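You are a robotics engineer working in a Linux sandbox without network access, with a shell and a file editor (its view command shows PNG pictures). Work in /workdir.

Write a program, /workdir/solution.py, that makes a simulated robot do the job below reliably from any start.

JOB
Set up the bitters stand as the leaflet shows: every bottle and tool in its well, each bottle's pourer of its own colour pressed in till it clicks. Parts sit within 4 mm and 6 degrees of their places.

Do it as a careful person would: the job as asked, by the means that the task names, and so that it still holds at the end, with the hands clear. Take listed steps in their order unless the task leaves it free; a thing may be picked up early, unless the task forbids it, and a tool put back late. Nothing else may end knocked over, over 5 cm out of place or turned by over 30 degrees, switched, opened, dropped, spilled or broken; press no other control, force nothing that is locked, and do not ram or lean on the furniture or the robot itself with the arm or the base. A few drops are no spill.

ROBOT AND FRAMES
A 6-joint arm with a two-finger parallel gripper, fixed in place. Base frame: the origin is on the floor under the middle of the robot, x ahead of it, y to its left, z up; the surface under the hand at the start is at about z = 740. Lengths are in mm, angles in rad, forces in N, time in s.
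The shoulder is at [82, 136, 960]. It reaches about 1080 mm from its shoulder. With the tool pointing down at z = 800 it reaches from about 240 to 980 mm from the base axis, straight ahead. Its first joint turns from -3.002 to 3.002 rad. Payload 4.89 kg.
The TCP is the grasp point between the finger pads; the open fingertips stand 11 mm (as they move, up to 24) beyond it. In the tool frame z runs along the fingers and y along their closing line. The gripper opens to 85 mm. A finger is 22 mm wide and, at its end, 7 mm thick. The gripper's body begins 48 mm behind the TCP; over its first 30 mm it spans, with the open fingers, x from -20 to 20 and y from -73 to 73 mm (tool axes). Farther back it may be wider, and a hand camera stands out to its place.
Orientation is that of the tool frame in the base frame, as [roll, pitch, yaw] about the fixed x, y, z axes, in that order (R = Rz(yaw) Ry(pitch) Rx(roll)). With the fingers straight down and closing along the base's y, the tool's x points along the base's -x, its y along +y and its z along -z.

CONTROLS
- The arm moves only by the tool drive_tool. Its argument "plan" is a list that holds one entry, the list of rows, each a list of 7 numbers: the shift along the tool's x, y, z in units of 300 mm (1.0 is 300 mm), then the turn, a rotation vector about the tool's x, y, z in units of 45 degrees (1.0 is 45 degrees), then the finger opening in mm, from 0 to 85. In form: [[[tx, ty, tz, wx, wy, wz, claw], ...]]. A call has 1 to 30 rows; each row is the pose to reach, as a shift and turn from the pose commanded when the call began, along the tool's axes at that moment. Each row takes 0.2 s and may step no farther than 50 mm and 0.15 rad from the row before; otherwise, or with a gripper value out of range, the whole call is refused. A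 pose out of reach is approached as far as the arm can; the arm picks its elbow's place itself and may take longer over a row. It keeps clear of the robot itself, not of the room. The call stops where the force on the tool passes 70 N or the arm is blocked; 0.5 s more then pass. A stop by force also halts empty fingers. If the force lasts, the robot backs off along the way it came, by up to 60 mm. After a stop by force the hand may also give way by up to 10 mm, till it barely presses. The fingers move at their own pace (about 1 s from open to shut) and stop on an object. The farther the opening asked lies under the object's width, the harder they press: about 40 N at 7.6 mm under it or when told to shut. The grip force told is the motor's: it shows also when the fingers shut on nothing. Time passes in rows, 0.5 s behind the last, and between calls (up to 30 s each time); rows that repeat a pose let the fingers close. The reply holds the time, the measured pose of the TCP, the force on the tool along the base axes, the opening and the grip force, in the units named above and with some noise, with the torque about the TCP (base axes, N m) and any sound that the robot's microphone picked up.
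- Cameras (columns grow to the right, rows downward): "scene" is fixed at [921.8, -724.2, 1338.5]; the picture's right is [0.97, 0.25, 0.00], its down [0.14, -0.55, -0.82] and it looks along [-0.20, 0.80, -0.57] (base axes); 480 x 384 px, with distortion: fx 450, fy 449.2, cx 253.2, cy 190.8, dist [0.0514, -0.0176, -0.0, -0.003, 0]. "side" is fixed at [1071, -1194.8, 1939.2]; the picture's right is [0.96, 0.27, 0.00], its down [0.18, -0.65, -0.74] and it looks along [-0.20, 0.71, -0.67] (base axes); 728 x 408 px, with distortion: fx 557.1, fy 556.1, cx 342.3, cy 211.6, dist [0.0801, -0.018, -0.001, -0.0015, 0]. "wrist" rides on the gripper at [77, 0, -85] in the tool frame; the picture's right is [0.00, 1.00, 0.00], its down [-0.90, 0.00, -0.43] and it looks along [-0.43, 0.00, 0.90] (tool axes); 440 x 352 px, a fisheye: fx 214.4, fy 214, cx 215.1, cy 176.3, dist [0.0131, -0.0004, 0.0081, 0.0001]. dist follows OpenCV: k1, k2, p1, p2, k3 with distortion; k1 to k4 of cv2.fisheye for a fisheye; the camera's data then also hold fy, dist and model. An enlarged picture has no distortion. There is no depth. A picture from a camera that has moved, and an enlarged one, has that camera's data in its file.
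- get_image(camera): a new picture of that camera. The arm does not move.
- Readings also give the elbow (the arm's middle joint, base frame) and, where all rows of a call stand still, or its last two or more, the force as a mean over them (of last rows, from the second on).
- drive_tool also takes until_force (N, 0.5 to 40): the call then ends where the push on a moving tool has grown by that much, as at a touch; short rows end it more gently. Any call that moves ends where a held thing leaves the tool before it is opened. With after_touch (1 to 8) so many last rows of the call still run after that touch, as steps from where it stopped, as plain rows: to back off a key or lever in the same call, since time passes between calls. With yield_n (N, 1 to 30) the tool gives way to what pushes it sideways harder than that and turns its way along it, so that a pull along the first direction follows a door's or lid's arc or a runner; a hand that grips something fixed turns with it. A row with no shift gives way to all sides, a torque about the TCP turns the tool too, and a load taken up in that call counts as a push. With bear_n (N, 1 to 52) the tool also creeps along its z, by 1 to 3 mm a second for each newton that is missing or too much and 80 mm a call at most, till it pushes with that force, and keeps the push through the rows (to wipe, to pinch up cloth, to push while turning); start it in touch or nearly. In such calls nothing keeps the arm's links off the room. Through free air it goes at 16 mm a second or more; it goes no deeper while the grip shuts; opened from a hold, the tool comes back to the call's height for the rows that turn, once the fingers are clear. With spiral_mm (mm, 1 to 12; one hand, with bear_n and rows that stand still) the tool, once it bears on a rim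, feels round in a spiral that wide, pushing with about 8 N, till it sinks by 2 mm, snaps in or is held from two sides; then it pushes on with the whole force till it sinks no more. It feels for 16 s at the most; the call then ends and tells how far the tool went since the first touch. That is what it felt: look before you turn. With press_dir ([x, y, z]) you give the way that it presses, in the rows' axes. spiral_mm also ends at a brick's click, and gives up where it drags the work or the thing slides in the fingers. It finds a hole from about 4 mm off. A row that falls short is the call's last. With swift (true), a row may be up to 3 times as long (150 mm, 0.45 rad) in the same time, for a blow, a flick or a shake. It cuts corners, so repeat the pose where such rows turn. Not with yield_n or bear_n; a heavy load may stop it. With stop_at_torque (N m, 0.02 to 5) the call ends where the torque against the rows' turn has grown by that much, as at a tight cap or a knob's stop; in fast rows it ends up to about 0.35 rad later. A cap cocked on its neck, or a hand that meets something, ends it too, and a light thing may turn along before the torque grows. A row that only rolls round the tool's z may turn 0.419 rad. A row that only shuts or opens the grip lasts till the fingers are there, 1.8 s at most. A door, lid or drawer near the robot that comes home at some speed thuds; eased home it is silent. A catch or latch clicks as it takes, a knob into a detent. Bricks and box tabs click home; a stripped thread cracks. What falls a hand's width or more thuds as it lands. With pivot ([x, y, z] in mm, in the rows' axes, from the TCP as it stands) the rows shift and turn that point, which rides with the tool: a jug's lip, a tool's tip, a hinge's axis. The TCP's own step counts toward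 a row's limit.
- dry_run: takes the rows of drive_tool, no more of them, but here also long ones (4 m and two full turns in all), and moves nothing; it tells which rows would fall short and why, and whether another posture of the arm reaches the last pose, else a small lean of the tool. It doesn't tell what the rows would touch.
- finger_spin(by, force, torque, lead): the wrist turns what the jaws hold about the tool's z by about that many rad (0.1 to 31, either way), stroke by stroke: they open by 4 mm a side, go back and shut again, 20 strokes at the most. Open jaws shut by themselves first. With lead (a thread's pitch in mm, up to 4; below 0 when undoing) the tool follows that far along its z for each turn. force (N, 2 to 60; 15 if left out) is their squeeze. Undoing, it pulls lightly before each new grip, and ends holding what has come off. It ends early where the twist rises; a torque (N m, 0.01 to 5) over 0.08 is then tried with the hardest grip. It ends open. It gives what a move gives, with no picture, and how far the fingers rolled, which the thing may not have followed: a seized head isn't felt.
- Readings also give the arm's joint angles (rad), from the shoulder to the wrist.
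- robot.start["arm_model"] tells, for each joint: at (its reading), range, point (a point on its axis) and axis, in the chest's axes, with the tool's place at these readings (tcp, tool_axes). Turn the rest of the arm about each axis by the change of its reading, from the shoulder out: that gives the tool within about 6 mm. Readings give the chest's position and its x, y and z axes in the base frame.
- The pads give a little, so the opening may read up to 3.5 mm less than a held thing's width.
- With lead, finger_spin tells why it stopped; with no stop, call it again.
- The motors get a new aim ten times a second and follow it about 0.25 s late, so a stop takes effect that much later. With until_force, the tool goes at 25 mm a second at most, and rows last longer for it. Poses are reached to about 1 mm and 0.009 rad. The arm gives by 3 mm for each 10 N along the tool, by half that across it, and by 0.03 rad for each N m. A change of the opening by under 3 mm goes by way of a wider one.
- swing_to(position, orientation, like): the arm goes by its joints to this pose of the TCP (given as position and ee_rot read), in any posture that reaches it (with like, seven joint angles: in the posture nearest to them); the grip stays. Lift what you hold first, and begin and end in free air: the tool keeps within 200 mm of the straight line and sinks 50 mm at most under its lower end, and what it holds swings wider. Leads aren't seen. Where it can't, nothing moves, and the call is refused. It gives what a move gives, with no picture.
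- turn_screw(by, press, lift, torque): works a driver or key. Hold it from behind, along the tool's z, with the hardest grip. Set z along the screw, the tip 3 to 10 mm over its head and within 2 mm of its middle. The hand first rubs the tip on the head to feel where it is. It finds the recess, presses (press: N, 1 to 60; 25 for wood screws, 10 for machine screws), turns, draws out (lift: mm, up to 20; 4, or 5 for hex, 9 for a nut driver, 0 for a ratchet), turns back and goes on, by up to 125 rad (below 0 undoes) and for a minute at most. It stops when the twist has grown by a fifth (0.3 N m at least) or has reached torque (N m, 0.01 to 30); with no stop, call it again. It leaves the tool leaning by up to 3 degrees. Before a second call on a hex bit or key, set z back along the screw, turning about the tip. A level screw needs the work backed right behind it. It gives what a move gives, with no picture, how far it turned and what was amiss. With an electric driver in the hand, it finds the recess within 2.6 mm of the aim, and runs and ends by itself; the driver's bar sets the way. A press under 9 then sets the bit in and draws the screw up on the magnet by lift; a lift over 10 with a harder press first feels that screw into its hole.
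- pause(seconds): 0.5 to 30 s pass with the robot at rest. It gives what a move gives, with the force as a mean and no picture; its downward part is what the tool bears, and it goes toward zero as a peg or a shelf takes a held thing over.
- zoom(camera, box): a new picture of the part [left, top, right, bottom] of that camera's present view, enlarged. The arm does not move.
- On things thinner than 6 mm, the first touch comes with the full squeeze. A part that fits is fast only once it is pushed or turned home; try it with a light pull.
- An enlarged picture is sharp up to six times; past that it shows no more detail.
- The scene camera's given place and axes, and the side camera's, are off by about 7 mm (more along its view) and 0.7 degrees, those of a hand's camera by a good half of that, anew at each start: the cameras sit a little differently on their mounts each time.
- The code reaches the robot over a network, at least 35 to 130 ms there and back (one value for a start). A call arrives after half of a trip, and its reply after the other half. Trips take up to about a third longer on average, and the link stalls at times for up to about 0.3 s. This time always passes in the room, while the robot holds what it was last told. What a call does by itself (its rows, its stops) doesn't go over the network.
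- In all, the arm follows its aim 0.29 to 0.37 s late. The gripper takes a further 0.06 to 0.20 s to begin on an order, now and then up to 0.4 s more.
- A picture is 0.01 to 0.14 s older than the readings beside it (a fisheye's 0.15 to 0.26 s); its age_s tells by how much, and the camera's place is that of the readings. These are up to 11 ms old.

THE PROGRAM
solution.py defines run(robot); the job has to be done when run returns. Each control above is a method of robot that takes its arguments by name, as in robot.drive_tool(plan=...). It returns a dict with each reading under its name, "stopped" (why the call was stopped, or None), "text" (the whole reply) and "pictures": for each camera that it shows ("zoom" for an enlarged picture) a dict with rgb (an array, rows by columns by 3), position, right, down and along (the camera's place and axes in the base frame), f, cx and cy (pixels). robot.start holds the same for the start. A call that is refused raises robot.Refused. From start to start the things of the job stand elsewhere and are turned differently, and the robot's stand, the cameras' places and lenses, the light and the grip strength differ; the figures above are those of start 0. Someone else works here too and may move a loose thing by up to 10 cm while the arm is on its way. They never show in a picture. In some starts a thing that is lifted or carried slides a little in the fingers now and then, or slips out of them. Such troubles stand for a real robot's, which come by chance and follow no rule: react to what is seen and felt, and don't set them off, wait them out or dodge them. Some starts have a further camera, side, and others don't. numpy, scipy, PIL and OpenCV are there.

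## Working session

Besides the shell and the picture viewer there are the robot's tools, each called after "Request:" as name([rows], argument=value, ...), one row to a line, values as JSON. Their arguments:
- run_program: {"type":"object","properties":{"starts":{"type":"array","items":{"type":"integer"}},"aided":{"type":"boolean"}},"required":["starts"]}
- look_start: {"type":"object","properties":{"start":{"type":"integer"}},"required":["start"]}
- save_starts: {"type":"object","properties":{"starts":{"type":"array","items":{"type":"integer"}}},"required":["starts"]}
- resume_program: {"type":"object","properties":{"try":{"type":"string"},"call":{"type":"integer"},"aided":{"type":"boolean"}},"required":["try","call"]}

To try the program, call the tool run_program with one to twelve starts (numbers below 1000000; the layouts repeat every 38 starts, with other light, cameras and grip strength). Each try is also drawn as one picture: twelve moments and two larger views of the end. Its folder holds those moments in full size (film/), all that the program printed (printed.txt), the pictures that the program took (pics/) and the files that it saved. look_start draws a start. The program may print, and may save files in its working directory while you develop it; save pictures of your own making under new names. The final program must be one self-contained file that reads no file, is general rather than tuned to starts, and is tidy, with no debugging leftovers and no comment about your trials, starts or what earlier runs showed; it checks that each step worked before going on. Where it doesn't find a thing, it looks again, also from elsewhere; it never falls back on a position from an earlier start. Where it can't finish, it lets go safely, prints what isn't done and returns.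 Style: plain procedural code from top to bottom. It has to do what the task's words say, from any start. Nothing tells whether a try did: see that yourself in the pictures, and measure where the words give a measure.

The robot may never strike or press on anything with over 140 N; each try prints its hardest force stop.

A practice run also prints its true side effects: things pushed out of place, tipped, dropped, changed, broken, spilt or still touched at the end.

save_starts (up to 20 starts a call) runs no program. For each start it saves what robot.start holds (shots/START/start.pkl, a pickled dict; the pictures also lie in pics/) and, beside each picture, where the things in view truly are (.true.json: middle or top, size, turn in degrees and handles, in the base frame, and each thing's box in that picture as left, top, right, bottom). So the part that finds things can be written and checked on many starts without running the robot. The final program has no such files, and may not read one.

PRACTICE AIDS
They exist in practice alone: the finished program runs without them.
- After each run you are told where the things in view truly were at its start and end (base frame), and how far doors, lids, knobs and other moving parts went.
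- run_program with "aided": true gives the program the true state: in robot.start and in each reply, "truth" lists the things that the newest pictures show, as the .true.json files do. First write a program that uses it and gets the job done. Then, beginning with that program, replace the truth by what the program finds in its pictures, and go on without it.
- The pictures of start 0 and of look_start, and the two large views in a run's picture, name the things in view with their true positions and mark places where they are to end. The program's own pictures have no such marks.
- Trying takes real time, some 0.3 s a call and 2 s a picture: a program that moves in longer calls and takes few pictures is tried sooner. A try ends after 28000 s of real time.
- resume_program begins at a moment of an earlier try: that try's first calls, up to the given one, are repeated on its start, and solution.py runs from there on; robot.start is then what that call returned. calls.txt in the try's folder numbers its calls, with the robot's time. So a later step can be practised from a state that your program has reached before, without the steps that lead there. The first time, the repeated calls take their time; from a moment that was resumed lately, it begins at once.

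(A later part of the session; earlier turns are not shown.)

```bash
cd /workdir && cat src/g_job.py
```

```text
# ---------------------------------------------------------------- keeping track of things

def look(job, camera, points=None, border=0.0):
    """A list with a new picture, enlarged on the points if there are any; empty if the camera cannot show them."""
    if camera not in job["mounts"]:
        return []
    view = picture(job, camera) if points is None else close_up(job, camera, points, border)
    return [sort_colours(view, job["world"])] if view else []


def survey(job, whole=True, enlarged=False):
    """Pictures from all round the stand: of the whole table, enlarged ones of the stand, or both."""
    views, target = [], points_of("stand", job["world"]["stand"])
    poses = survey_poses(job["world"]["stand"], 0 if enlarged else job["surveys"])
    job["surveys"] += 1
    if poses and gap(job["tcp"], poses[-1])[1] < gap(job["tcp"], poses[0])[1]:
        poses.reverse()
    for k, T in enumerate(poses):
        travel(job, T)
        for camera in ("wrist", "scene") if k in (0, len(poses) - 1) else ("wrist",):
            views += look(job, camera) if whole else []
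            views += look(job, camera, target, 40) if enlarged else []
    return views


def locate_fixed(name, views, world, middle, span):
    """Searches for the stand, the block or the leaflet. Returns its pose and the share of outline confirmed."""
    others, best = solids_but(world, name), (-np.inf, None, 0)
    for score, T in itertools.islice(find_fixed(name, views, [] if name == "stand" else others, middle, span), 12):
        T, share = fit_edges(name, T, views, others, (20, 20, 1e-3, 1e-5, 1e-5, 0.1), (14, 10, 7, 5, 3, 2))
        best = (score * share, T, share) if score * share > best[0] else best
        if best[2] > 0.6:
            break
    return best[1:]


def find_stand(job):
    """Finds the stand and learns from it how the cameras sit. Returns the pictures taken, or None."""
    world = job["world"]
    views = [sort_colours(make_view(job, camera, shot), {}) for camera, shot in job["lenses"].items()]
    drive(job, [shifted(job["aim"], max(0, TABLE + 315 - job["aim"][2, 3]) * UP)])
    for bearing in (0.0, -0.5, 0.5, 0.0):
        guesses = [next(find_fixed("stand", [view], [], (650, 0), 450)) for view in views]
        world["stand"] = max((T for _, T in guesses), key=lambda T: sum(
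            score ** 2 for score, other in guesses if gap(T, other)[0] < 60 and gap(T, other)[1] < 0.2))
        job["mounts"] = {camera: np.eye(4) for camera in job["lenses"]}
        views = survey(job, enlarged=True)
        by_hand, by_scene = ([view for view in views if view["camera"] == camera] for camera in ("wrist", "scene"))
        stand = next(find_fixed("stand", by_hand, [], world["stand"][:3, 3], 60))[1]
        if by_scene:
            seen = next(find_fixed("stand", by_scene, [], stand[:3, 3], 70))[1]
            ways = [unit(apply(inverse(by_scene[0]["pose"]) @ T, STAND_HEIGHT * UP)) for T in (seen, stand)]
            job["mounts"]["scene"] = pose(turn=turn_between(*ways))
        world["stand"], shares = calibrate(stand, [view for view in views if "model" not in view], job["mounts"])
        if shares.get("wrist", 0) > 0.7:
            job["mounts"] = {camera: job["mounts"][camera] for camera in shares if shares[camera] > 0.6}
            views = [dict(view, pose=view["given"] @ job["mounts"][view["camera"]])
                     for view in views if view["camera"] in job["mounts"]]
            job["greys"] = {camera: np.median([table_grey(view, world) for view in views if view["camera"] == camera], 0)
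                            for camera in job["mounts"]}
            return [sort_colours(view, world) for view in views]
        world.clear()
        job["mounts"] = {camera: np.eye(4) for camera in job["lenses"]}
        travel(job, tool_pose((600 * np.cos(bearing), 600 * np.sin(bearing), TABLE + 400), bearing + np.pi))
        views = [view for camera in job["lenses"] for view in look(job, camera)]
    return None


def take_stock(job):
    """Finds everything on the table. Returns whether the stand is there."""
    world, views = job["world"], find_stand(job)
    if views is None:
        return False
    for name in ("leaflet", "block"):
        T, share = locate_fixed(name, views, world, world["stand"][:3, 3], 450)
        if share < 0.55:
            T, share = locate_fixed(name, views + survey(job), world, world["stand"][:3, 3], 450)
        if share > 0.45:
            world[name] = T
    scores = search_parts(PARTS, [sort_colours(view, world) for view in views], world)
    for name in PARTS:
        if name in world and scores[name] < 0.55 and not examine(job, name):
            search_again(job, [name])
    job["ground"] = [T[:3, 3] for name, T in world.items() if name != "leaflet"]
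    job["ground"] += list(apply(world["stand"], grid((-155, 155), (-80, 80), 0)))
    return True


def search_again(job, names):
    """Searches the whole table for parts that are not where they were."""
    views = survey(job)
    check_fixed(job, views)
    search_parts(set(names) | set(check_parts(job, views)), views, job["world"])


def shown(name, T, views, world):
    """The share of a thing's upper half that each of the views shows."""
    points = points_of(name, T)
    points = points[points[:, 2] >= np.median(points[:, 2])]
    return [in_sight(view, points + UP, solids_but(world, name))[1].mean() for view in views]


def check_fixed(job, views):
    """Follows the stand, the block and the leaflet, with what stands in them, if they have been moved."""
    world = job["world"]
    for name in [name for name in world if name not in PARTS and sum(shown(name, world[name], views, world)) > 1.2]:
        share = fit_edges(name, world[name], views, solids_but(world, name), (1, 1, 1e-3, 1e-5, 1e-5, 0.005), (3, 2))[1]
        if share < 0.35:
            T, better = locate_fixed(name, views, world, world[name][:3, 3], 130)
            if better > 0.6 and sum(shown(name, T, views, world)) > 1.2 and gap(T, world[name])[1] < 0.8:
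                body, change = solids_of(name, world[name])[0], T @ inverse(world[name])
                for other in [name] + [part for part in PARTS if part in world and part != job["held"]]:
                    if other == name or distance(body, world[other][None, :3, 3] * [1, 1, 0] + (TABLE + 9) * UP)[0] < 0:
                        world[other] = change @ world[other]


def check_parts(job, views):
    """The loose parts that the views do not show where they were."""
    world, lost = job["world"], []
    for name in PARTS:
        if name in world and name != job["held"] and name not in job["seated"]:
            open_views = [view for view, share in zip(views, shown(name, world[name], views, world)) if share > 0.7]
            score = likeness(name, middle_of(name, world[name]), open_views, world)
            here = score(world[name])
            best, T = climb(lambda T: np.nan_to_num(score(T)), world[name], [slide((8, 0, 0)), slide((0, 8, 0))], 2)
            if here < 0.2 or gap(T, world[name])[0] > 10 and best > here + 0.2:
                lost.append(name)
    return lost


def stand_has_moved(views, world):
    views = [view for view, share in zip(views, shown("stand", world["stand"], views, world)) if share > 0.5]
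    others = solids_but(world, "stand")
    return bool(views and fit_edges("stand", world["stand"], views, others, SHIFT_ONLY, (3, 2))[1] < 0.35)


def watch(job, cameras=("wrist", "scene")):
    """Looks round for things that have been moved and finds them again. Returns whether there were any."""
    world, before = job["world"], dict(job["world"])
    views = [view for camera in cameras for view in look(job, camera)]
    doubted = set(check_parts(job, views) + ["stand"] * stand_has_moved(views, world)) - job["hard to see"]
    if doubted:
        search_again(job, doubted - {"stand"})
    found_moved = {name for name in before if gap(before[name], world[name])[0] > 6}
    job["hard to see"] |= doubted - found_moved
    return bool(found_moved)


def study(job, name, views):
    """Adds a close picture of a part to the views and measures it anew. Returns whether its pose is sure."""
    world = job["world"]
    views += look(job, "wrist", points_of(name, world[name]), 20)
    sureness, T = measure(name, middle_of(name, world[name]), views[-3:], world)
    if sureness > 0.4:
        world[name] = T
    return sureness > (0.7 if len(views) < 2 else 0.5) and (len(views) > 1 or lean(T) < 0.01)


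def change_viewpoint(job, name, views):
    target = points_of(name, job["world"][name])
    ways = [unit(target.mean(0) - view["pose"][:3, 3]) for view in views]
    return any(travel(job, T) for T in itertools.islice(viewpoints(job, name, target, ways), 6))


def examine(job, name, views=None):
    """Looks at a part from up to three sides. Returns whether it is there."""
    views = [] if views is None else views
    while len(views) < 3:
        count = len(views)
        if change_viewpoint(job, name, views) and study(job, name, views):
            return True
        if len(views) == count:
            break
    return False


def is_on_seat(name, world):
    if name not in world or host_of(name) not in world:
        return False
    return lean(world[name]) < 0.06 and gap(world[name], seat_of(name, world))[0] < 3.5


def spout_error(name, world):
    return wrap(heading(world["stand"]) - heading(world[name]))


# ---------------------------------------------------------------- handling a part

def reach_for(job, name, choose):
    """Brings the hand above a part and measures it from there. choose(sure) gives a plan as plan_move does.
    Returns the plan that holds now (or None), and whether the part has been seen well."""
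    views, sure, stay = [], False, None
    for _ in range(8):
        plan = choose(sure)
        if sure and (plan is None or stay is job["aim"] and all(np.less(gap(above(plan[1]), stay), (30, 0.3)))):
            return plan, True
        if not (plan and (sure or not views) and ready_hand(job, plan)):
            if len(views) > 3 or not change_viewpoint(job, name, views):
                break
        stay, before = job["aim"], job["world"][name]
        watch(job, ["wrist"] if views else ["wrist", "scene"])
        if gap(before, job["world"][name])[0] > 6:
            views, sure = [], False
        elif stay is job["aim"]:
            sure = study(job, name, views)
    return None, False


def ready_hand(job, plan):
    if not travel(job, above(plan[1])):
        return False
    set_claw(job, plan[3])
    return True


def rise(job):
    drive(job, [raised(job["aim"], NEAR), above(job["aim"])], step=20, rest=3)


def grip(job, name, plan):
    """Comes down on a part and shuts the fingers on it. Returns whether they hold it; if not, the hand is clear."""
    _, tool, width, opening = plan
    drive(job, [above(tool)], rest=1)
    set_claw(job, opening)
    for goal in (raised(tool, NEAR), tool):
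        if drive(job, [goal], step=12, until_force=8) and gap(job["tcp"], goal)[0] > 3:
            rise(job)
            return False
        settle(job, goal, tip_reach(width) * UP, 0.8 if opening > width + 12 else 0.4)
    set_claw(job, 0)
    if not -5 < job["width"] - width < 7 or job["width"] < 3:
        let_go(job, opening)
        return False
    held = inverse(job["tcp"]) @ job["world"][name]
    job["held"], job["origin"] = name, job["world"][name]
    job["pinch"] = apply(inverse(job["world"][name]) @ tool, (tip_reach(width) - 6) * UP)
    job["in_hand"] = shifted(held, (0, -apply(held, job["pinch"])[1], 0))
    return True


def let_go(job, opening):
    """Opens the fingers and takes the hand up."""
    if job["held"] and job["width"] > 3:
        job["world"][job["held"]] = job["tcp"] @ job["in_hand"]
    job["held"] = None
    set_claw(job, min(opening, 85))
    rise(job)


def check_hold(job, also=()):
    """Measures how the part lies in the fingers now. Returns the picture, or nothing if the part is gone."""
    name, world = job["held"], job["world"]
    if job["width"] < 3:
        return []
    world[name] = job["tcp"] @ job["in_hand"]
    views = look(job, "wrist", np.vstack([points_of(name, world[name]), *also]), 12)
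    sureness, T = fit_held(name, views, world, job["tcp"], job["pinch"])
    if sureness > 0.4:
        world[name], job["in_hand"] = T, inverse(job["tcp"]) @ T
    return views


def carry(job, seats, depth):
    """Takes the held part to just over one of the seats(), which is depth deep. Returns that seat, or None."""
    name, world, seat = job["held"], job["world"], None
    host = host_of(name)
    for _ in range(5):
        views = check_hold(job, [] if seat is None or not depth else [circle(*seat[:2, 3], seat[2, 3] + depth, 30, 8)[0]])
        if not views:
            return None
        there = seat is not None and np.linalg.norm((world[name] - seat)[:2, 3]) < 25
        moved_meanwhile = there and watch(job, ["wrist"])
        if there and depth and not moved_meanwhile:
            world[host] = fit_edges(host, world[host], views, solids_but(world, host), (1, 1, 0.1, 1e-5, 1e-5, 1e-4),
                                    (2.5, 1.5, 1, 0.8))[0]
        seat = plan_release(name, job["in_hand"], job["width"], seats(), world, job["tcp"], 1.6)[1]
        if seat is None:
            return None
        goal = shifted(seat, (depth + 22) * UP) @ inverse(job["in_hand"])
        if there and not moved_meanwhile and all(np.less(gap(goal, job["tcp"]), (30, 0.3))):
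            return seat
        if not travel(job, goal):
            seat = None
    return None


def lower(job, seat, force, beyond=3.0, **options):
    """Takes the held part straight down to the seat's height till it is stopped. Returns how much is left."""
    left = (job["tcp"] @ job["in_hand"] - seat)[2, 3]
    drive(job, [shifted(job["aim"], -(left + beyond) * UP)], step=5, until_force=force, **options)
    return (job["tcp"] @ job["in_hand"] - seat)[2, 3]


def insert(job, seat, depth):
    """Lowers the held part into its well or neck, feeling round if it meets the rim. Returns whether it is in."""
    offsets = [np.zeros(3)] + [point for radius in (1.4, 2.8) for point in circle(0, 0, 0, radius, 2)[0][::2]]
    for count, offset in enumerate(offsets):
        start = shifted(seat, offset + (depth + 6) * UP) @ inverse(job["in_hand"])
        if count:
            drive(job, [shifted(job["aim"], (start[2, 3] - job["tcp"][2, 3] + 1) * UP)], rest=1)
        if count % 4 == 1:
            check_hold(job)
            start = shifted(seat, offset + (depth + 6) * UP) @ inverse(job["in_hand"])
        drive(job, [start], step=10, rest=1)
        settle(job, start, job["in_hand"][:3, 3], 0.35)
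        left = lower(job, seat, 4)
        if job["width"] < 3:
            return False
        if left < depth - 5:
            if left > 3:
                lower(job, seat, 9, yield_n=2)
            return True
    rise(job)
    return False


def press(job, name):
    """Presses a pourer, held by its collar, into the neck till it clicks."""
    seat = seat_of(name, job["world"])
    for force in (12, 16):
        if any("snap" in sound or "click" in sound for sound in job["heard"]):
            break
        lower(job, seat, force, beyond=2 + 0.7 * force)
    if any("snap" in sound or "click" in sound for sound in job["heard"]):
        job["clicked"].add(name)


def move_part(job, name, plan, seats, depth):
    """Picks a part up by the plan and sets it on one of the seats(). Returns whether all went as planned."""
    world = job["world"]
    if not grip(job, name, plan):
        return False
    width, job["heard"] = job["width"], []
    rise(job)
    seat = carry(job, seats, depth)
    done = seat is not None and (insert(job, seat, depth) if depth else lower(job, seat, 3, beyond=5) < 5)
    if done and depth and kind_of(name) == "pourer":
        if width > 25:
            press(job, name)
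        elif job["heard"]:
            job["clicked"].add(name)
    if not done and job["width"] > 3:
        put_back(job)
    slipped = job["width"] < 3
    let_go(job, width + 11)
    if slipped:
        job["robot"].pause(seconds=2)
        search_again(job, [name])
    elif done and depth:
        world[name] = pose(seat[:3, 3], (0, 0, heading(world[name])))
    return done


def put_back(job):
    """Sets the held part down on a free spot, or else where it was."""
    name, world, origin = job["held"], job["world"], job["origin"]
    spots = seats_aside(name, {**world, name: origin}, job["ground"]) + [(5, origin)]
    seat = plan_release(name, job["in_hand"], job["width"], spots, world, job["tcp"], 1.6)[1]
    seat = origin if seat is None else seat
    if travel(job, shifted(seat, 30 * UP) @ inverse(job["in_hand"])):
        lower(job, seat, 3, beyond=5)


def plan_twist(name, error, world, near):
    """A plan as from plan_move for turning a pourer in its bottle and pressing it; the turn stands for the cost."""
    (firm, loose), T = surroundings(world, name), world[name]
    options = [(cost + 0.5 * gap(tool, near)[1], tool) for cost, tool, width in grips_on(name, T) if width == 30]
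    for share in (1, 0.5, 0.25):
        for cost, tool in sorted(options, key=lambda option: option[0])[:120]:
            sweep = [T @ pose(turn=(0, 0, part * share * error)) @ inverse(T) @ tool for part in np.linspace(0, 1, 7)]
            rolls = [angles_for(step, 1) for step in sweep]
            if all(q is not None for q in rolls) and np.abs(np.diff([q[5] for q in rolls])).max() < 1:
                if all(crowding(step, 30, 42, firm, loose) < np.inf for step in sweep):
                    return share * error, tool, 30, 42
    return None


def twist_and_press(job, name):
    """Turns a pourer that stands in its bottle till the spout points as in the leaflet, and presses it home."""
    world = job["world"]
    error = spout_error(name, world)
    plan, _ = reach_for(job, name, lambda sure: plan_twist(name, error, world, job["tcp"]))
    if plan and is_on_seat(name, world) and grip(job, name, plan):
        T, job["heard"] = job["tcp"] @ job["in_hand"], []
        count = int(abs(plan[0]) / 0.1) + 1
        drive(job, [T @ pose(turn=(0, 0, plan[0] * (k + 1) / count)) @ inverse(T) @ job["aim"] for k in range(count)],
              stop_at_torque=0.6)
        if name not in job["clicked"]:
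            press(job, name)
            job["presses"][name] = job["presses"].get(name, 0) + 1
        let_go(job, 42)
        world[name] = pose(T[:3, 3], (0, 0, heading(world[name])))


def make_room(job, name):
    """Puts aside a loose neighbour that keeps the hand from a part."""
    world = job["world"]
    aside = seats_aside(name, world, job["ground"])
    neighbours = sorted((other for other in PARTS if other in world and other != name and not is_on_seat(other, world)),
                        key=lambda other: gap(world[other], world[name])[0])[:3]
    for left_out in [[other] for other in neighbours] + [neighbours[:2], neighbours]:
        without = {other: T for other, T in world.items() if other not in left_out}
        if left_out and any(plan_move(name, seats, without, job["tcp"]) for seats in (seats_for(name, world), aside)):
            for other in left_out:
                spots = seats_aside(other, world, job["ground"], shunned=world[name][:3, 3])
                plan, _ = reach_for(job, other, lambda sure: plan_move(other, spots, world, job["tcp"]))
                if plan:
                    move_part(job, other, plan, lambda: spots, 0)
                    return


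def fetch(job, name):
    """One move of a part: to its seat if the hand can hold it for that, else first to a free spot."""
    world, way = job["world"], {}

    def choose(sure):
        way["aside"] = None
        plan = plan_move(name, seats_for(name, world), world, job["tcp"])
        if sure and (plan is None or plan[0] > 9):
            if "spots" not in way or gap(way["from"], world[name])[1] > 0.3 and lean(world[name]) > 0.1:
                way["spots"], way["from"] = seats_aside(name, world, job["ground"]), world[name]
            other = plan_move(name, way["spots"], world, job["tcp"])
            if other and (plan is None or other[0] < plan[0] - 3):
                plan, way["aside"] = other, way["spots"]
        return plan
    plan, seen = reach_for(job, name, choose)
    if not seen:
        search_again(job, [name])
    elif is_on_seat(name, world):
        return
    elif plan is None:
        make_room(job, name)
    elif way["aside"]:
        move_part(job, name, plan, lambda: way["aside"], 0)
    else:
        depth = PLUG if kind_of(name) == "pourer" else STAND_HEIGHT - WELL_FLOOR
        move_part(job, name, plan, lambda: seats_for(name, world), depth)


def confirm_seated(job, name):
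    """Looks whether a part sits in its place; a pourer must also have clicked and point the leaflet's way."""
    world, views, pourer = job["world"], [], kind_of(name) == "pourer"
    if pourer:  # the spout's direction shows best from above, against its collar
        any(travel(job, T) for T in itertools.islice(overhead_views(job, apply(world[name], 45 * UP)), 6))
    if not (study(job, name, views) and is_on_seat(name, world) or examine(job, name, views)):
        world[name] = shifted(world[name], 4 * UP)
    pressed = name in job["clicked"] or job["presses"].get(name, 0) > 1
    return is_on_seat(name, world) and (not pourer or pressed and abs(spout_error(name, world)) < 0.055)


def set_up(job, name):
    """Gets one part into its place, whatever it takes. Returns whether it is there."""
    world = job["world"]
    for _ in range(8):
        if name not in world:
            search_again(job, [name])
        if name not in world or host_of(name) not in job["seated"] | {"stand"}:
            return False
        if is_on_seat(name, world) and confirm_seated(job, name):
            return True
        if is_on_seat(name, world) and kind_of(name) == "pourer":
            twist_and_press(job, name)
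        else:
            fetch(job, name)
    return False


def review(job):
    """Looks at the whole stand once more and strikes off what is not in its place. Returns whether all is."""
    world = job["world"]
    views = survey(job, whole=False, enlarged=True)
    check_fixed(job, views)
    for name in [name for name in ORDER if name in job["seated"]]:
        sureness, T = measure(name, middle_of(name, world[name]), views, world, rough=True)
        if sureness < 0.45 or not is_on_seat(name, {**world, name: T}):
            if not (examine(job, name) and is_on_seat(name, world)):
                job["seated"].discard(name)
                job["clicked"].discard(name)
                search_again(job, [name])
    return len(job["seated"]) == len(ORDER)


def guarded(job, step, *arguments):
    """Runs a step. If it breaks off, as on a refused move, puts down what is held and takes the hand clear."""
    try:
        return step(job, *arguments)
    except Exception as trouble:
        print("A step broke off:", trouble)
    job["aim"] = job["tcp"]
    with contextlib.suppress(job["robot"].Refused):
        if job["held"]:
            put_back(job)
        let_go(job, job["width"] + 11)
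    return False


def run(robot):
    job = begin(robot)
    if not any(guarded(job, take_stock) for _ in range(2)):
        print("Not done: the stand was not found, so nothing has been set up.")
        return
    for _ in range(3):
        for name in ORDER:
            if name not in job["seated"] and guarded(job, set_up, name):
                job["seated"].add(name)
        if guarded(job, review):
            print("Done: all parts are in their places.")
            return
    print("Not done:", ", ".join(name for name in ORDER if name not in job["seated"]) or "the last check")
```

```bash
cd /workdir && cat dev/aid.py dev/drop.py dev/sub.py dev/util.py dev/t21.py; cat tr.sh odd.py; ls runs | tail -60; du -sh runs; df -h /workdir
```

```text
# ---- development only
import pickle, time as _time, traceback as _tb
_N={'bitters stand':'stand','thimble measure':'thimble','citrus mister':'mister','wooden muddler':'muddler','bitters leaflet':'leaflet','pourer block':'block'}
LOG=[]; TRUTH={}; JOB={}; CALLS=[0]
def _note(r):
    for t in r.get('truth') or []:
        n=_N.get(t['name'],t['name'].replace('small ',''))
        if n in PARTS or n in ('stand','block','leaflet'): TRUTH[n]=t
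    return r
class Spy:
    def __init__(s,r): s.r=r; s.start=_note(r.start); s.Refused=r.Refused
    def __getattr__(s,k):
        f=getattr(s.r,k)
        def g(**kw):
            CALLS[0]+=1
            try: r=_note(f(**kw))
            except s.Refused as e: _say('REFUSED',k,e); raise
            if k=='drive_tool':
                h=[x for x in r['text'].splitlines() if x.startswith('heard')]
                if r['stopped'] or h: _say('   ~',str(r['stopped'])[:60],h,np.round(r['position'],1),r['force'],'w',r['gripper_width'])
            return r
        return g
_F=open('trace.txt','w'); _T0=_time.time()
def _say(*a):
    j=JOB.get('job'); print(f"[{CALLS[0]} {j['reply']['t'] if j else 0:.0f}s r{_time.time()-_T0:.0f}]",*a,file=_F,flush=True)
def _err(n,T):
    s=f"{n} {T[:3,3].round(1)} lean {np.degrees(lean(T)):.1f} yaw {np.degrees(heading(T)):.0f}"
    if n in TRUTH:
        t=TRUTH[n]; s+=f" err {(apply(T,(0,0,t['size'][2]/2))-t['centre']).round(1)} tilt {t['tilt']}"+(f" yaw {t['yaw']}" if 'pourer' in n else '')
    return s
def _wrap(name,after=None,before=None):
    f=globals()[name]
    def g(*a,**k):
        if before: _say(name,'>',before(*a))
        try: r=f(*a,**k)
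        except Exception:
            if name in('set_up','review'): _say(_tb.format_exc())
            raise
        if after:
            m=after(r,*a)
            if m is not None: _say(name,m)
        return r
    globals()[name]=g
def _keep(r,job,camera,*a):
    for v in r:
        d={k:x for k,x in v.items() if k not in('lab','shades','rgb')}; d['png']=cv2.imencode('.png',v['rgb'])[1]
        LOG.append(dict(d,call=CALLS[0],truth=dict(TRUTH),world=dict(job['world']),held=job['held'],pinch=job.get('pinch'),width=job['width']))
np.set_printoptions(suppress=True,linewidth=200)
_wrap('begin',lambda r,*a:JOB.update(job=r))
_wrap('look',_keep)
_wrap('calibrate',lambda r,*a:f"{_err('stand',r[0])} { {k:round(float(v),2) for k,v in r[1].items()} }")
_wrap('locate_fixed',lambda r,n,*a:f"{_err(n,r[0])} {r[1]:.2f}")
_wrap('search_parts',lambda r,names,v,w:''.join(f"\n      {r[n]:.2f} {_err(n,w[n]) if n in w else n}" for n in r))
_wrap('stand_has_moved',lambda r,*a:r or None)
_wrap('check_parts',lambda r,*a:r or None)
_wrap('measure',lambda r,n,p,v,w:None if len(v)>4 or any('model' in x for x in v) else f"{len(v)}v {r[0]:.2f} {_err(n,r[1])}")
_wrap('fit_held',lambda r,n,v,w,*a:f"{len(v)}v {r[0]:.2f} {_err(n,r[1])} change {(r[1]-w[n])[:3,3].round(1)}")
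_wrap('grip',lambda r,job,n,p:f"{r} w{job['width']} tcp err {(job['tcp']-p[1])[:3,3].round(1)}",lambda job,n,p:f"{n} cost {p[0]:.1f} w{p[2]} open {p[3]} tilt {180-np.degrees(lean(p[1])):.0f}")
_wrap('lower',lambda r,job,seat,*a:f"left {r:.1f} xy {(job['tcp']@job['in_hand']-seat)[:2,3].round(1)} F {job['force']} M {job['reply']['ft_torque']}")
_wrap('travel',lambda r,job,g:None if r else 'FAILED')
_wrap('carry',lambda r,*a:'NONE' if r is None else r[:3,3].round(1))
for _n in ('search_again','make_room','twist_and_press','fetch','examine'): _wrap(_n,None,lambda job,n,*a:n)
for _n in ('put_back','review'): _wrap(_n,None,lambda job:'')
for _n in ('set_up','confirm_seated'): _wrap(_n,lambda r,job,n:f"{n} {r}")
_run=run
def run(robot):
    try: _run(Spy(robot))
    except Exception: _say(_tb.format_exc()); print(_tb.format_exc()[-600:])
    _say('END'); print('calls',CALLS[0],'pictures',len(LOG),'real',round(_time.time()-_T0))
    pickle.dump(LOG,open('log.pkl','wb'))

# ---- development only: lets parts fall to practise the recovery
_carry=carry; _DROP={}
def carry(job,seats,depth):
    if not _DROP:
        rng=np.random.default_rng(int(abs(job['world']['stand'][0,3])*1000)); _DROP['rng']=rng
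        _DROP['todo']={PARTS[rng.integers(4)],TOOLS[rng.integers(3)]}|{PARTS[4+rng.integers(4)] for _ in range(rng.integers(2))}
    n,rng=job['held'],_DROP['rng']
    if n in _DROP['todo'] and job['width']>3:
        _DROP['todo'].discard(n)
        seat=plan_release(n,job['in_hand'],job['width'],seats(),job['world'],job['tcp'],1.6)[1]
        path=route(job,shifted(seat,(depth+22)*UP)@inverse(job['in_hand'])) if seat is not None else None
        if path:
            f=rng.uniform(0.1,0.9); tilt=rng.choice([0,.3,-.3,.4,-.4]) if 'pourer' not in n else 0
            drive(job,path[:max(1,int(f*len(path)))],step=30,rest=1)
            drive(job,[job['aim']@pose(turn=(0,tilt,0))],rest=1)
            _say('LETTING FALL',n,round(f,2),tilt,(job['tcp']@job['in_hand'])[:3,3].round())
            set_claw(job,job['width']+25); set_claw(job,0)
            if job['width']<3: return None
    return _carry(job,seats,depth)
def sub(f,a,b,n=1):
    f='/workdir/'+f if '/' in f else __import__('glob').glob('/workdir/src/'+f+'_*.py')[0]
    s=open(f).read(); assert s.count(a)>=1,(f,a); open(f,'w').write(s.replace(a,b) if n==0 else s.replace(a,b,n))
import glob, pickle, sys, time, json
def load(files=None):
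    src=''.join(open(f).read() for f in sorted(glob.glob('/workdir/src/[a-y]_*.py')))
    import os
    if not os.path.exists('/workdir/dev/_all.py') or open('/workdir/dev/_all.py').read()!=src: open('/workdir/dev/_all.py','w').write(src)
load()
from _all import *
import _all
np.set_printoptions(precision=2,suppress=True,linewidth=200)
def oldview(p,mounts):
    v=dict(p); v['camera']=p['cam']; v['given']=camera_pose(p); v['pose']=v['given']@mounts[p['cam']]
    v['lab']=cv2.cvtColor(p['rgb'].astype(np.float32)/255,cv2.COLOR_RGB2Lab)
    v['robot']=moved(pose(p['p'],p['R']),hand_solids(p['width'])[:-2 if p['cam']=='wrist' else None]); return v
NAMES={'bitters stand':'stand','thimble measure':'thimble','citrus mister':'mister','wooden muddler':'muddler','bitters leaflet':'leaflet','pourer block':'block'}
def tname(n): return NAMES.get(n,n.replace('small ',''))
def tpose(t):
    return pose([*t['centre'][:2],t['foot_top_z'][0]],(0,0,np.radians(t['yaw'])))
def dots(im,view,P,col=(0,255,255),sc=1):
    for u in project(view,P):
        x,y=int(round((u[0]+.5)*sc-.5)),int(round((u[1]+.5)*sc-.5))
        if 0<=x<im.shape[1]-1 and 0<=y<im.shape[0]-1: im[y:y+2,x:x+2]=col
    return im
def bgr(view,sc=1): return cv2.resize(view['rgb'][...,::-1].copy(),None,fx=sc,fy=sc,interpolation=cv2.INTER_CUBIC)
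def draw(im,view,name,T,col=(0,255,255),sc=1,spout=True):
    P,_=outline(name,apply(inverse(T),view['pose'][:3,3]),spout); return dots(im,view,apply(T,P),col,sc)
def wire(im,view,solids,col=(0,255,255),sc=1):
    for s in solids:
        u=project(view,skin(s,6)); u=u[u[:,0]>-9000]
        if len(u)>2: cv2.polylines(im,[cv2.convexHull(((u+.5)*sc-.5).round().astype(np.int32))],True,col,1)
    return im
sys.path.insert(0,'/workdir')
from mont import montage
def lastrun(k=-1): return sorted(glob.glob('/workdir/runs/*'))[k]
DATA=sorted(glob.glob('/workdir/runs/00[89]_*'),key=lambda d:int(d.split('start')[1]))
def getlog(d):
    D=pickle.load(open(d+'/log.pkl','rb'))
    for v in D['log']:
        v['lab']=cv2.cvtColor(v['rgb'].astype(np.float32)/255,cv2.COLOR_RGB2Lab)
        if 'mounts' in D: v['pose']=v['given']@D['mounts'][v['camera']]
    D['truth']=D['log'][-1]['truth']; D['W']={n:true_pose(t) for n,t in D['truth'].items()}; D['n']=int(d.split('start')[1])
    return D
def true_pose(t):
    T=pose((0,0,0),(0,0,np.radians(t['yaw']))); T[:3,3]=np.array(t['centre'])-[0,0,t['size'][2]/2]
    if not t['tilt']: T[2,3]=t['foot_top_z'][0]
    return T
def startviews(n):
    S=pickle.load(open(f'/workdir/shots/{n}/start.pkl','rb'))
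    class R: start=S
    job=begin(R); T={}
    for f in glob.glob(f'/workdir/shots/{n}/pics/*.true.json')+glob.glob(f'/workdir/shots/{n}/*.true.json'):
        J=json.load(open(f))
        for t in (J if isinstance(J,list) else J.get('things',[])): T[tname(t['name'])]=t
    return job,[make_view(job,c,p) for c,p in S['pictures'].items()],T
def perr(A,B,sym=2*np.pi):
    d=A[:3,3]-B[:3,3]; return f'({d[0]:.1f},{d[1]:.1f},{np.degrees((heading(A)-heading(B)+sym/2)%sym-sym/2):.1f})'
PAL=np.array([(0,110,255),(0,0,255),(120,170,200),(0,230,230),(0,200,0),(255,60,0),(200,0,160),(255,255,255),(70,0,0),(0,0,0)],np.float32)
def shadeim(v):
    s=v['shades']; w=s.copy(); w[...,-1]=0; w[...,2]*=1-w[...,3]; t=w.sum(-1,keepdims=True)
    return ((w@PAL+np.maximum(1-t,0)*110)/np.maximum(t,1)).astype(np.uint8)
COL={'orange':(0,120,255),'green':(0,170,0),'purple':(200,0,160),'blue':(255,80,0),'thimble':(60,90,180),'mister':(0,200,220),'muddler':(20,50,100),'stand':(90,150,200),'block':(150,150,150),'leaflet':(0,0,0)}
def topview(W,c,span=130,px=450,extra=()):
    im=np.full((px,px,3),255,np.uint8); R=inverse(pose(c,W['stand'][:3,:3])); k=px/2/span
    def poly(s,col):
        p=apply(R,skin(s,5)); cv2.polylines(im,[cv2.convexHull((np.c_[p[:,0],-p[:,1]]*k+px/2).astype(np.int32))],True,col,1)
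    for n,T in W.items():
        for s in solids_of(n,T): poly(s,COL[n.split()[0]])
    for s in extra: poly(s,(0,0,255))
    b=apply(R,(0,0,740)); b=unit(b[:2]*[1,-1]); cv2.arrowedLine(im,(40,40),tuple((40+35*b).astype(int)),(0,0,0),2)
    return im
def runlog(d):
    if not d.startswith('/'): d=sorted(glob.glob('/workdir/runs/'+d+'*'))[0]
    return pickle.load(open(d+'/log.pkl','rb'))
def full(e):
    v=dict(e); v['rgb']=cv2.imdecode(e['png'],1); v['lab']=cv2.cvtColor(v['rgb'].astype(np.float32)/255,cv2.COLOR_RGB2Lab)
    return sort_colours(v,v['world'])
def at(L,*calls): return [full(e) for e in L if e['call'] in calls]
def sheet(ims,name,h=420,cols=4):
    ims=[cv2.resize(im,None,fx=h/max(im.shape[:2]),fy=h/max(im.shape[:2]),interpolation=cv2.INTER_AREA) for im in ims]
    out=np.zeros((h*((len(ims)+cols-1)//cols),h*min(cols,len(ims)),3),np.uint8)
    for k,im in enumerate(ims): out[k//cols*h:k//cols*h+im.shape[0],k%cols*h:k%cols*h+im.shape[1]]=im
    cv2.imwrite('/workdir/v/'+name+'.png',out)
import re
def cases(pat,kinds=('measure','fit_held'),only=None):
    for d in sorted(glob.glob('/workdir/runs/'+pat)):
        L=runlog(d); by={e['call']:e for e in L}; hist={}
        greys={c:np.median([table_grey(full(e),e['world']) for e in [e for e in L if e['camera']==c and e['call']>19 and 'model' in e][:4]],0) for c in ('wrist',)}
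        for l in open(d+'/trace.txt'):
            m=re.match(r'\[(\d+) .*?\] (measure|fit_held) (\d)v ([\d.]+) ([a-z ]+?) \[',l)
            if not m: continue
            c,k,nv,q,n=int(m[1]),m[2],int(m[3]),float(m[4]),m[5]
            if c not in by or by[c]['camera']!='wrist' or 'model' in by[c]: continue
            if k=='measure': hist.setdefault(n,[]).append(c); cs=hist[n][-nv:]
            else: cs=[c]
            if k not in kinds or (only and only not in n): continue
            for x in cs: by[x].setdefault('usual grey',greys['wrist'])
            yield dict(tag=f"{d.split('start')[1]}:{c}",kind=k,name=n,views=[full(by[x]) for x in cs],world=by[c]['world'],truth=by[c]['truth'][n],old=q,pinch=by[c]['pinch'],tcp=by[c]['tcp'])
def judge(n,T,t):
    e=apply(T,(0,0,t['size'][2]/2))-t['centre']; ye=np.degrees(wrap(heading(T)-np.radians(t['yaw']))) if 'pourer' in n else 0
    return e,np.degrees(lean(T))-t['tilt'],ye
def first_survey(d):
    L=runlog(d); c0=int(re.search(r'\[(\d+) [^\n]*locate_fixed leaflet',open(d+'/trace.txt').read())[1]); later=[e for e in L if e['call']>c0]
    M={c:inverse(e['given'])@e['pose'] for c in('wrist','scene') for e in [e for e in later if e['camera']==c][:1]}
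    W={'stand':later[0]['world']['stand']}
    V=[sort_colours(dict(full(e),pose=e['given']@M[e['camera']]),W) for e in L if e['call']<=c0 and e['camera'] in M]
    T=dict(L[-1]['truth']); T.update([e for e in L if e['call']<=c0][-1]['truth'])
    return V,W,T
from util import *
L=runlog('015_start712'); e=[e for e in L if e['call']==403][0]; W=dict(e['world']); n='muddler'
print(e['truth'][n]); print(W[n], lean(W[n]))
ims=[topview(W,middle_of(n,W[n]),200)]
for v in at(L,371,403): ims.append(draw(bgr(v),v,n,W[n]))
firm,loose=surroundings(W,n)
for cost,tool,w in grips_on(n,W[n]):
    print(w,f"{cost:.1f} tilt {180-np.degrees(lean(tool)):.0f} slant {180-np.degrees(lean(seat_of(n,W)@inverse(W[n])@tool)):.0f}",angles_for(tool,1) is not None,round(apply(tool,hand_skin(w))[:,2].min(),1),round(crowding(tool,w,w+11,firm,loose),1),round(plan_release(n,inverse(tool)@W[n],w,seats_for(n,W),W,tool)[0],1))
L=runlog('015_start516'); e=L[-1]; print(e['truth']['mister'])
es=[e for e in L if 'model' not in e and e['camera']=='wrist' and 'mister' in e['truth'] and e['truth']['mister']['tilt']>0]
for e in es[:3]: v=full(e); ims.append(draw(bgr(v),v,'mister',e['world']['mister']))
sheet(ims,'a',h=450,cols=3)
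#!/bin/bash
# condensed trace: tr.sh RUN [from-pattern]
f=$(ls -d /workdir/runs/$1)/trace.txt
sed -e 's/stopped in row \([0-9]*\): the force on the tool changed by as much a*/touch r\1/' -e 's/ pourer/P/g; s/ bottle/B/g; s/ lean 0.0//; s/ tilt 0\b//; s/  */ /g; s/\[ /[/g; s/ r[0-9]*\]/]/' $f | grep -v -e 'set_up' -e ' carry \[' | awk -v a=${2:-0} -v b=${3:-99999} '{ if ($0 ~ /^\[/) {n=substr($1,2)+0}; if (n>=a && n<=b) print }' | cut -c1-170
import sys,re,glob,numpy as np
for pat in sys.argv[1:]:
  for d in sorted(glob.glob('/workdir/runs/'+pat)):
    print('==',d.split('/')[-1]); out=[]
    try: lines=open(d+'/trace.txt').read().splitlines()
    except FileNotFoundError: continue
    for l in lines:
        s=re.sub(r'stopped in row (\d+): the force on the tool changed by as much a?',r'touch r\1',l).replace(' pourer','P').replace(' bottle','B').replace(' lean 0.0','')
        s=re.sub(r' +',' ',re.sub(r' \d+s r\d+\]',']',s)).replace('[ ','['); s=re.sub(r' tilt 0\b','',s)
        odd=any(k in s for k in ('NONE','FAILED','LETTING','put_back','search_again','make_room','twist_and','False','REFUSED','Error','check_parts','File '))
        m=re.search(r'err \[([^\]]*)\]',s)
        if m and 'tcp err' not in s:
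            e=np.array(m.group(1).split(),float)
            if np.abs(e).max()>(12 if 'leaflet' in s else 3): odd=True
        if 'locate_fixed' in s and int(s[1:s.index(']')])>30: odd=True
        m=re.search(r'(measure|fit_held) \dv ([\d.]+)',s)
        if m and float(m.group(2))<0.5: odd=True
        y=re.findall(r'yaw (-?[\d.]+)',s)
        if m and len(y)==2 and abs((float(y[0])-float(y[1])+180)%360-180)>4: odd=True
        m=re.search(r'lower left (-?[\d.]+)',s)
        if m and abs(float(m.group(1)))>2.5: odd=True
        m=re.search(r'grip > .* cost (-?[\d.]+)',s)
        if m and float(m.group(1))>3.5: odd=True
        if ' ~ ' in s and ('touch' not in s or ('heard' in s and 'snap' not in s)): odd=True
        m=re.search(r'change \[([^\]]*)\]',s)
        if m and np.abs(np.array(m.group(1).split(),float)).max()>2.5: odd=True
        if odd: print(s[:165])
003_start2
004_start2
005_start2
006_start9
007_start9
008_start0
009_start10
009_start13
009_start15
009_start17
009_start2
009_start20
009_start23
009_start3
009_start37
009_start4
009_start7
009_start8
010_start9
011_start0
011_start13
011_start17
011_start3
011_start4
011_start7
012_start0
012_start17
012_start3
012_start7
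013_start0
013_start10
013_start13
013_start2
013_start23
013_start37
013_start4
013_start6
014_start122
014_start163
014_start202
014_start242
014_start281
014_start320
014_start360
014_start39
014_start399
014_start438
014_start477
014_start81
015_start516
015_start556
015_start595
015_start634
015_start673
015_start712
015_start751
015_start790
3.6G	runs
Filesystem      Size  Used Avail Use% Mounted on
/dev/vda        252G  5.2G   76G   7% /
```

```bash
cd /workdir && grep -h -B3 -A1 -i "left the tool\|leaves\|slip" runs/01[1-4]_*/trace.txt | cut -c1-200 | head -120
```

```text
[377 689s r1151] grip > mister cost 0.0 w32 open 50 tilt 0
[384 704s r1158] grip True w31.8 tcp err [-0.1 -0.5 -0.3]
[386 707s r1164] fit_held 1v 0.95 mister [ 824.5 -423.   852.9] lean 0.4 yaw 0 err [ 0.6  0.7 -0.1] tilt 0 change [0.8 1.  0.1]
[387 707s r1166]    ~ stopped in row 12: the held thing left the tool; the command ['heard: thud'] [ 803.3 -292.8 1000.3] [0.4, -0.8, -1.7] w 0.0
[387 710s r1166] travel FAILED
--
[51 103s r346] measure 1v 0.88 green bottle [434.4 124.1 740. ] lean 0.0 yaw 0 err [-0.6  0.1  0.5] tilt 0
[51 103s r348] grip > green bottle cost 0.0 w25 open 43 tilt 0
[58 116s r358] grip True w25.0 tcp err [ 0.3  0.5 -0.6]
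[59 116s r361]    ~ stopped in row 6: the held thing left the tool; the commande [] [433.4 124.2 924.5] [-0.4, -0.4, 0.4] w 0.0
[59 119s r361] carry NONE
--
[219 405s r1164] measure 1v 1.00 muddler [ 660.5 -253.2  740. ] lean 0.0 yaw 0 err [-0.5  0.8  0.5] tilt 0
[219 405s r1165] grip > muddler cost 0.0 w21 open 39 tilt 0
[225 417s r1174] grip True w20.4 tcp err [ 0.3 -0.3  1.2]
[226 417s r1176]    ~ stopped in row 6: the held thing left the tool; the commande [] [ 661.8 -252.7  921.9] [-0.4, 0.1, -0.9] w 0.0
[226 420s r1176] carry NONE
--
[245 457s r1278] grip > muddler cost 0.0 w21 open 39 tilt 0
[252 470s r1286] grip True w20.5 tcp err [-0.1  0.1 -0.3]
[254 472s r1298] fit_held 1v 0.97 muddler [ 661.2 -254.1  794. ] lean 0.5 yaw 0 err [ 0.6 -0.5  0.5] tilt 0 change [0.1 0.1 0.5]
[255 472s r1301]    ~ stopped in row 9: the held thing left the tool; the commande [] [ 659.4 -158.3  930.4] [-0.7, -0.9, 0.0] w 0.0
[255 475s r1301] travel FAILED
--
[69 137s r493] measure 1v 0.91 purple bottle [622.  350.5 740. ] lean 0.0 yaw 0 err [ 0.  -0.5  0.5] tilt 0
[69 137s r494] grip > purple bottle cost 0.0 w25 open 43 tilt 0
[74 148s r502] grip True w24.8 tcp err [-0.3  0.4  0.3]
[75 148s r503]    ~ stopped in row 6: the held thing left the tool; the commande [] [622.7 351.  923. ] [0.0, 0.4, -0.5] w 0.0
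[75 150s r503] carry NONE
--
[308 559s r1520] measure 1v 0.99 mister [706.5 -94.  740. ] lean 0.0 yaw -0 err [-0.5  0.   0. ] tilt 0
[308 559s r1521] grip > mister cost 0.2 w32 open 50 tilt 0
[314 574s r1530] grip True w32.1 tcp err [ 0.2 -0.4  0.9]
[315 574s r1532]    ~ stopped in row 8: the held thing left the tool; the commande [] [705.7 -94.8 920.3] [-0.4, 0.1, -1.0] w 0.0
[315 576s r1532] carry NONE
--
[165 298s r1010] grip > purple pourer cost 0.9 w30 open 48 tilt 0
[170 313s r1016] grip True w30.0 tcp err [-0.2 -0.4  0.3]
[172 316s r1028] fit_held 1v 0.95 purple pourer [ 584.2 -212.3  882.6] lean 0.4 yaw -86 err [-0.   1.5  0.1] tilt 0 yaw -87.0 change [-0.3  1.1  0.3]
[173 316s r1031]    ~ stopped in row 11: the held thing left the tool; the command [] [654.9 -96.9 934.7] [0.3, -0.1, -0.3] w 0.0
[173 319s r1031] travel FAILED
--
[292 556s r1639] measure 1v 0.96 mister [ 753.  -156.8  740. ] lean 0.0 yaw -0 err [-0.   0.2 -0. ] tilt 0
[292 556s r1640] grip > mister cost 0.1 w32 open 50 tilt 0
[297 568s r1646] grip True w31.7 tcp err [0.1 0.1 0.6]
[298 568s r1648]    ~ stopped in row 9: the held thing left the tool; the commande [] [ 753.5 -156.3  923.1] [-0.2, 0.0, 0.2] w 0.0
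[298 571s r1648] carry NONE
```

```bash
cd /workdir && cat dev/t7.py dev/par.sh; ls dev; cat runs/014_start122/printed.txt | tail -30; ls runs/014_start122
```

```text
from util import *
import _all,os

def desc(n,p,seats,W):
    c,tool,w,op=p; ih=inverse(tool)@W[n]; _,seat=plan_release(n,ih,w,seats,W,tool)
    return seat,f'\n   {n} cost {c:.1f} lean {np.degrees(lean(W[n])):.0f} w{w}+{op-w} tilt {180-np.degrees(lean(tool)):.0f} {180-np.degrees(lean(seat@inverse(ih))):.0f} twist {np.degrees(wrap(heading(seat)-heading(W["stand"]))):.0f} at {seat[:2,3].round()}'
for d in DATA[int(sys.argv[1])::2]:
    W=pickle.load(open(d+'/W2.pkl','rb')); ground=[T[:3,3] for n,T in W.items() if n!='leaflet']
    near=tool_pose((600,0,1000),np.pi); o=[]; t0=time.time()
    for n in ORDER:
        seats=seats_for(n,W); p=plan_move(n,seats,W,near)
        if p is None:
            A=seats_aside(n,W,ground); p=plan_move(n,A,W,near)
            if p is None: o.append(f'\n   {n} NONE {len(A)}')
            else:
                seat,t=desc(n,p,A,W); W[n]=seat; o.append(t+' ASIDE'); p=plan_move(n,seats,W,near)
        if p and p[0]>4: o.append(desc(n,p,seats,W)[1])
        W[n]=seat_of(n,W)
    print(d.split('start')[1],round(time.time()-t0),*o)
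export OMP_NUM_THREADS=1 OPENBLAS_NUM_THREADS=1; python3 $1 0 > /tmp/o0 2>&1 & python3 $1 1 > /tmp/o1 2>&1; wait; cat /tmp/o0 /tmp/o1
_all.py
aid.py
collect.py
drop.py
geo.py
lib0.py
par.sh
st18.py
sub.py
t1.py
t10.py
t11.py
t12.py
t13.py
t14.py
t15.py
t16.py
t17.py
t18.py
t19.py
t2.py
t20.py
t21.py
t3.py
t4.py
t5.py
t6.py
t7.py
t8.py
t9.py
util.py
Done: all parts are in their places.
calls 352 pictures 108 real 1723
calls.txt
film
film.png
log.pkl
pics
printed.txt
solution.py
trace.txt
```

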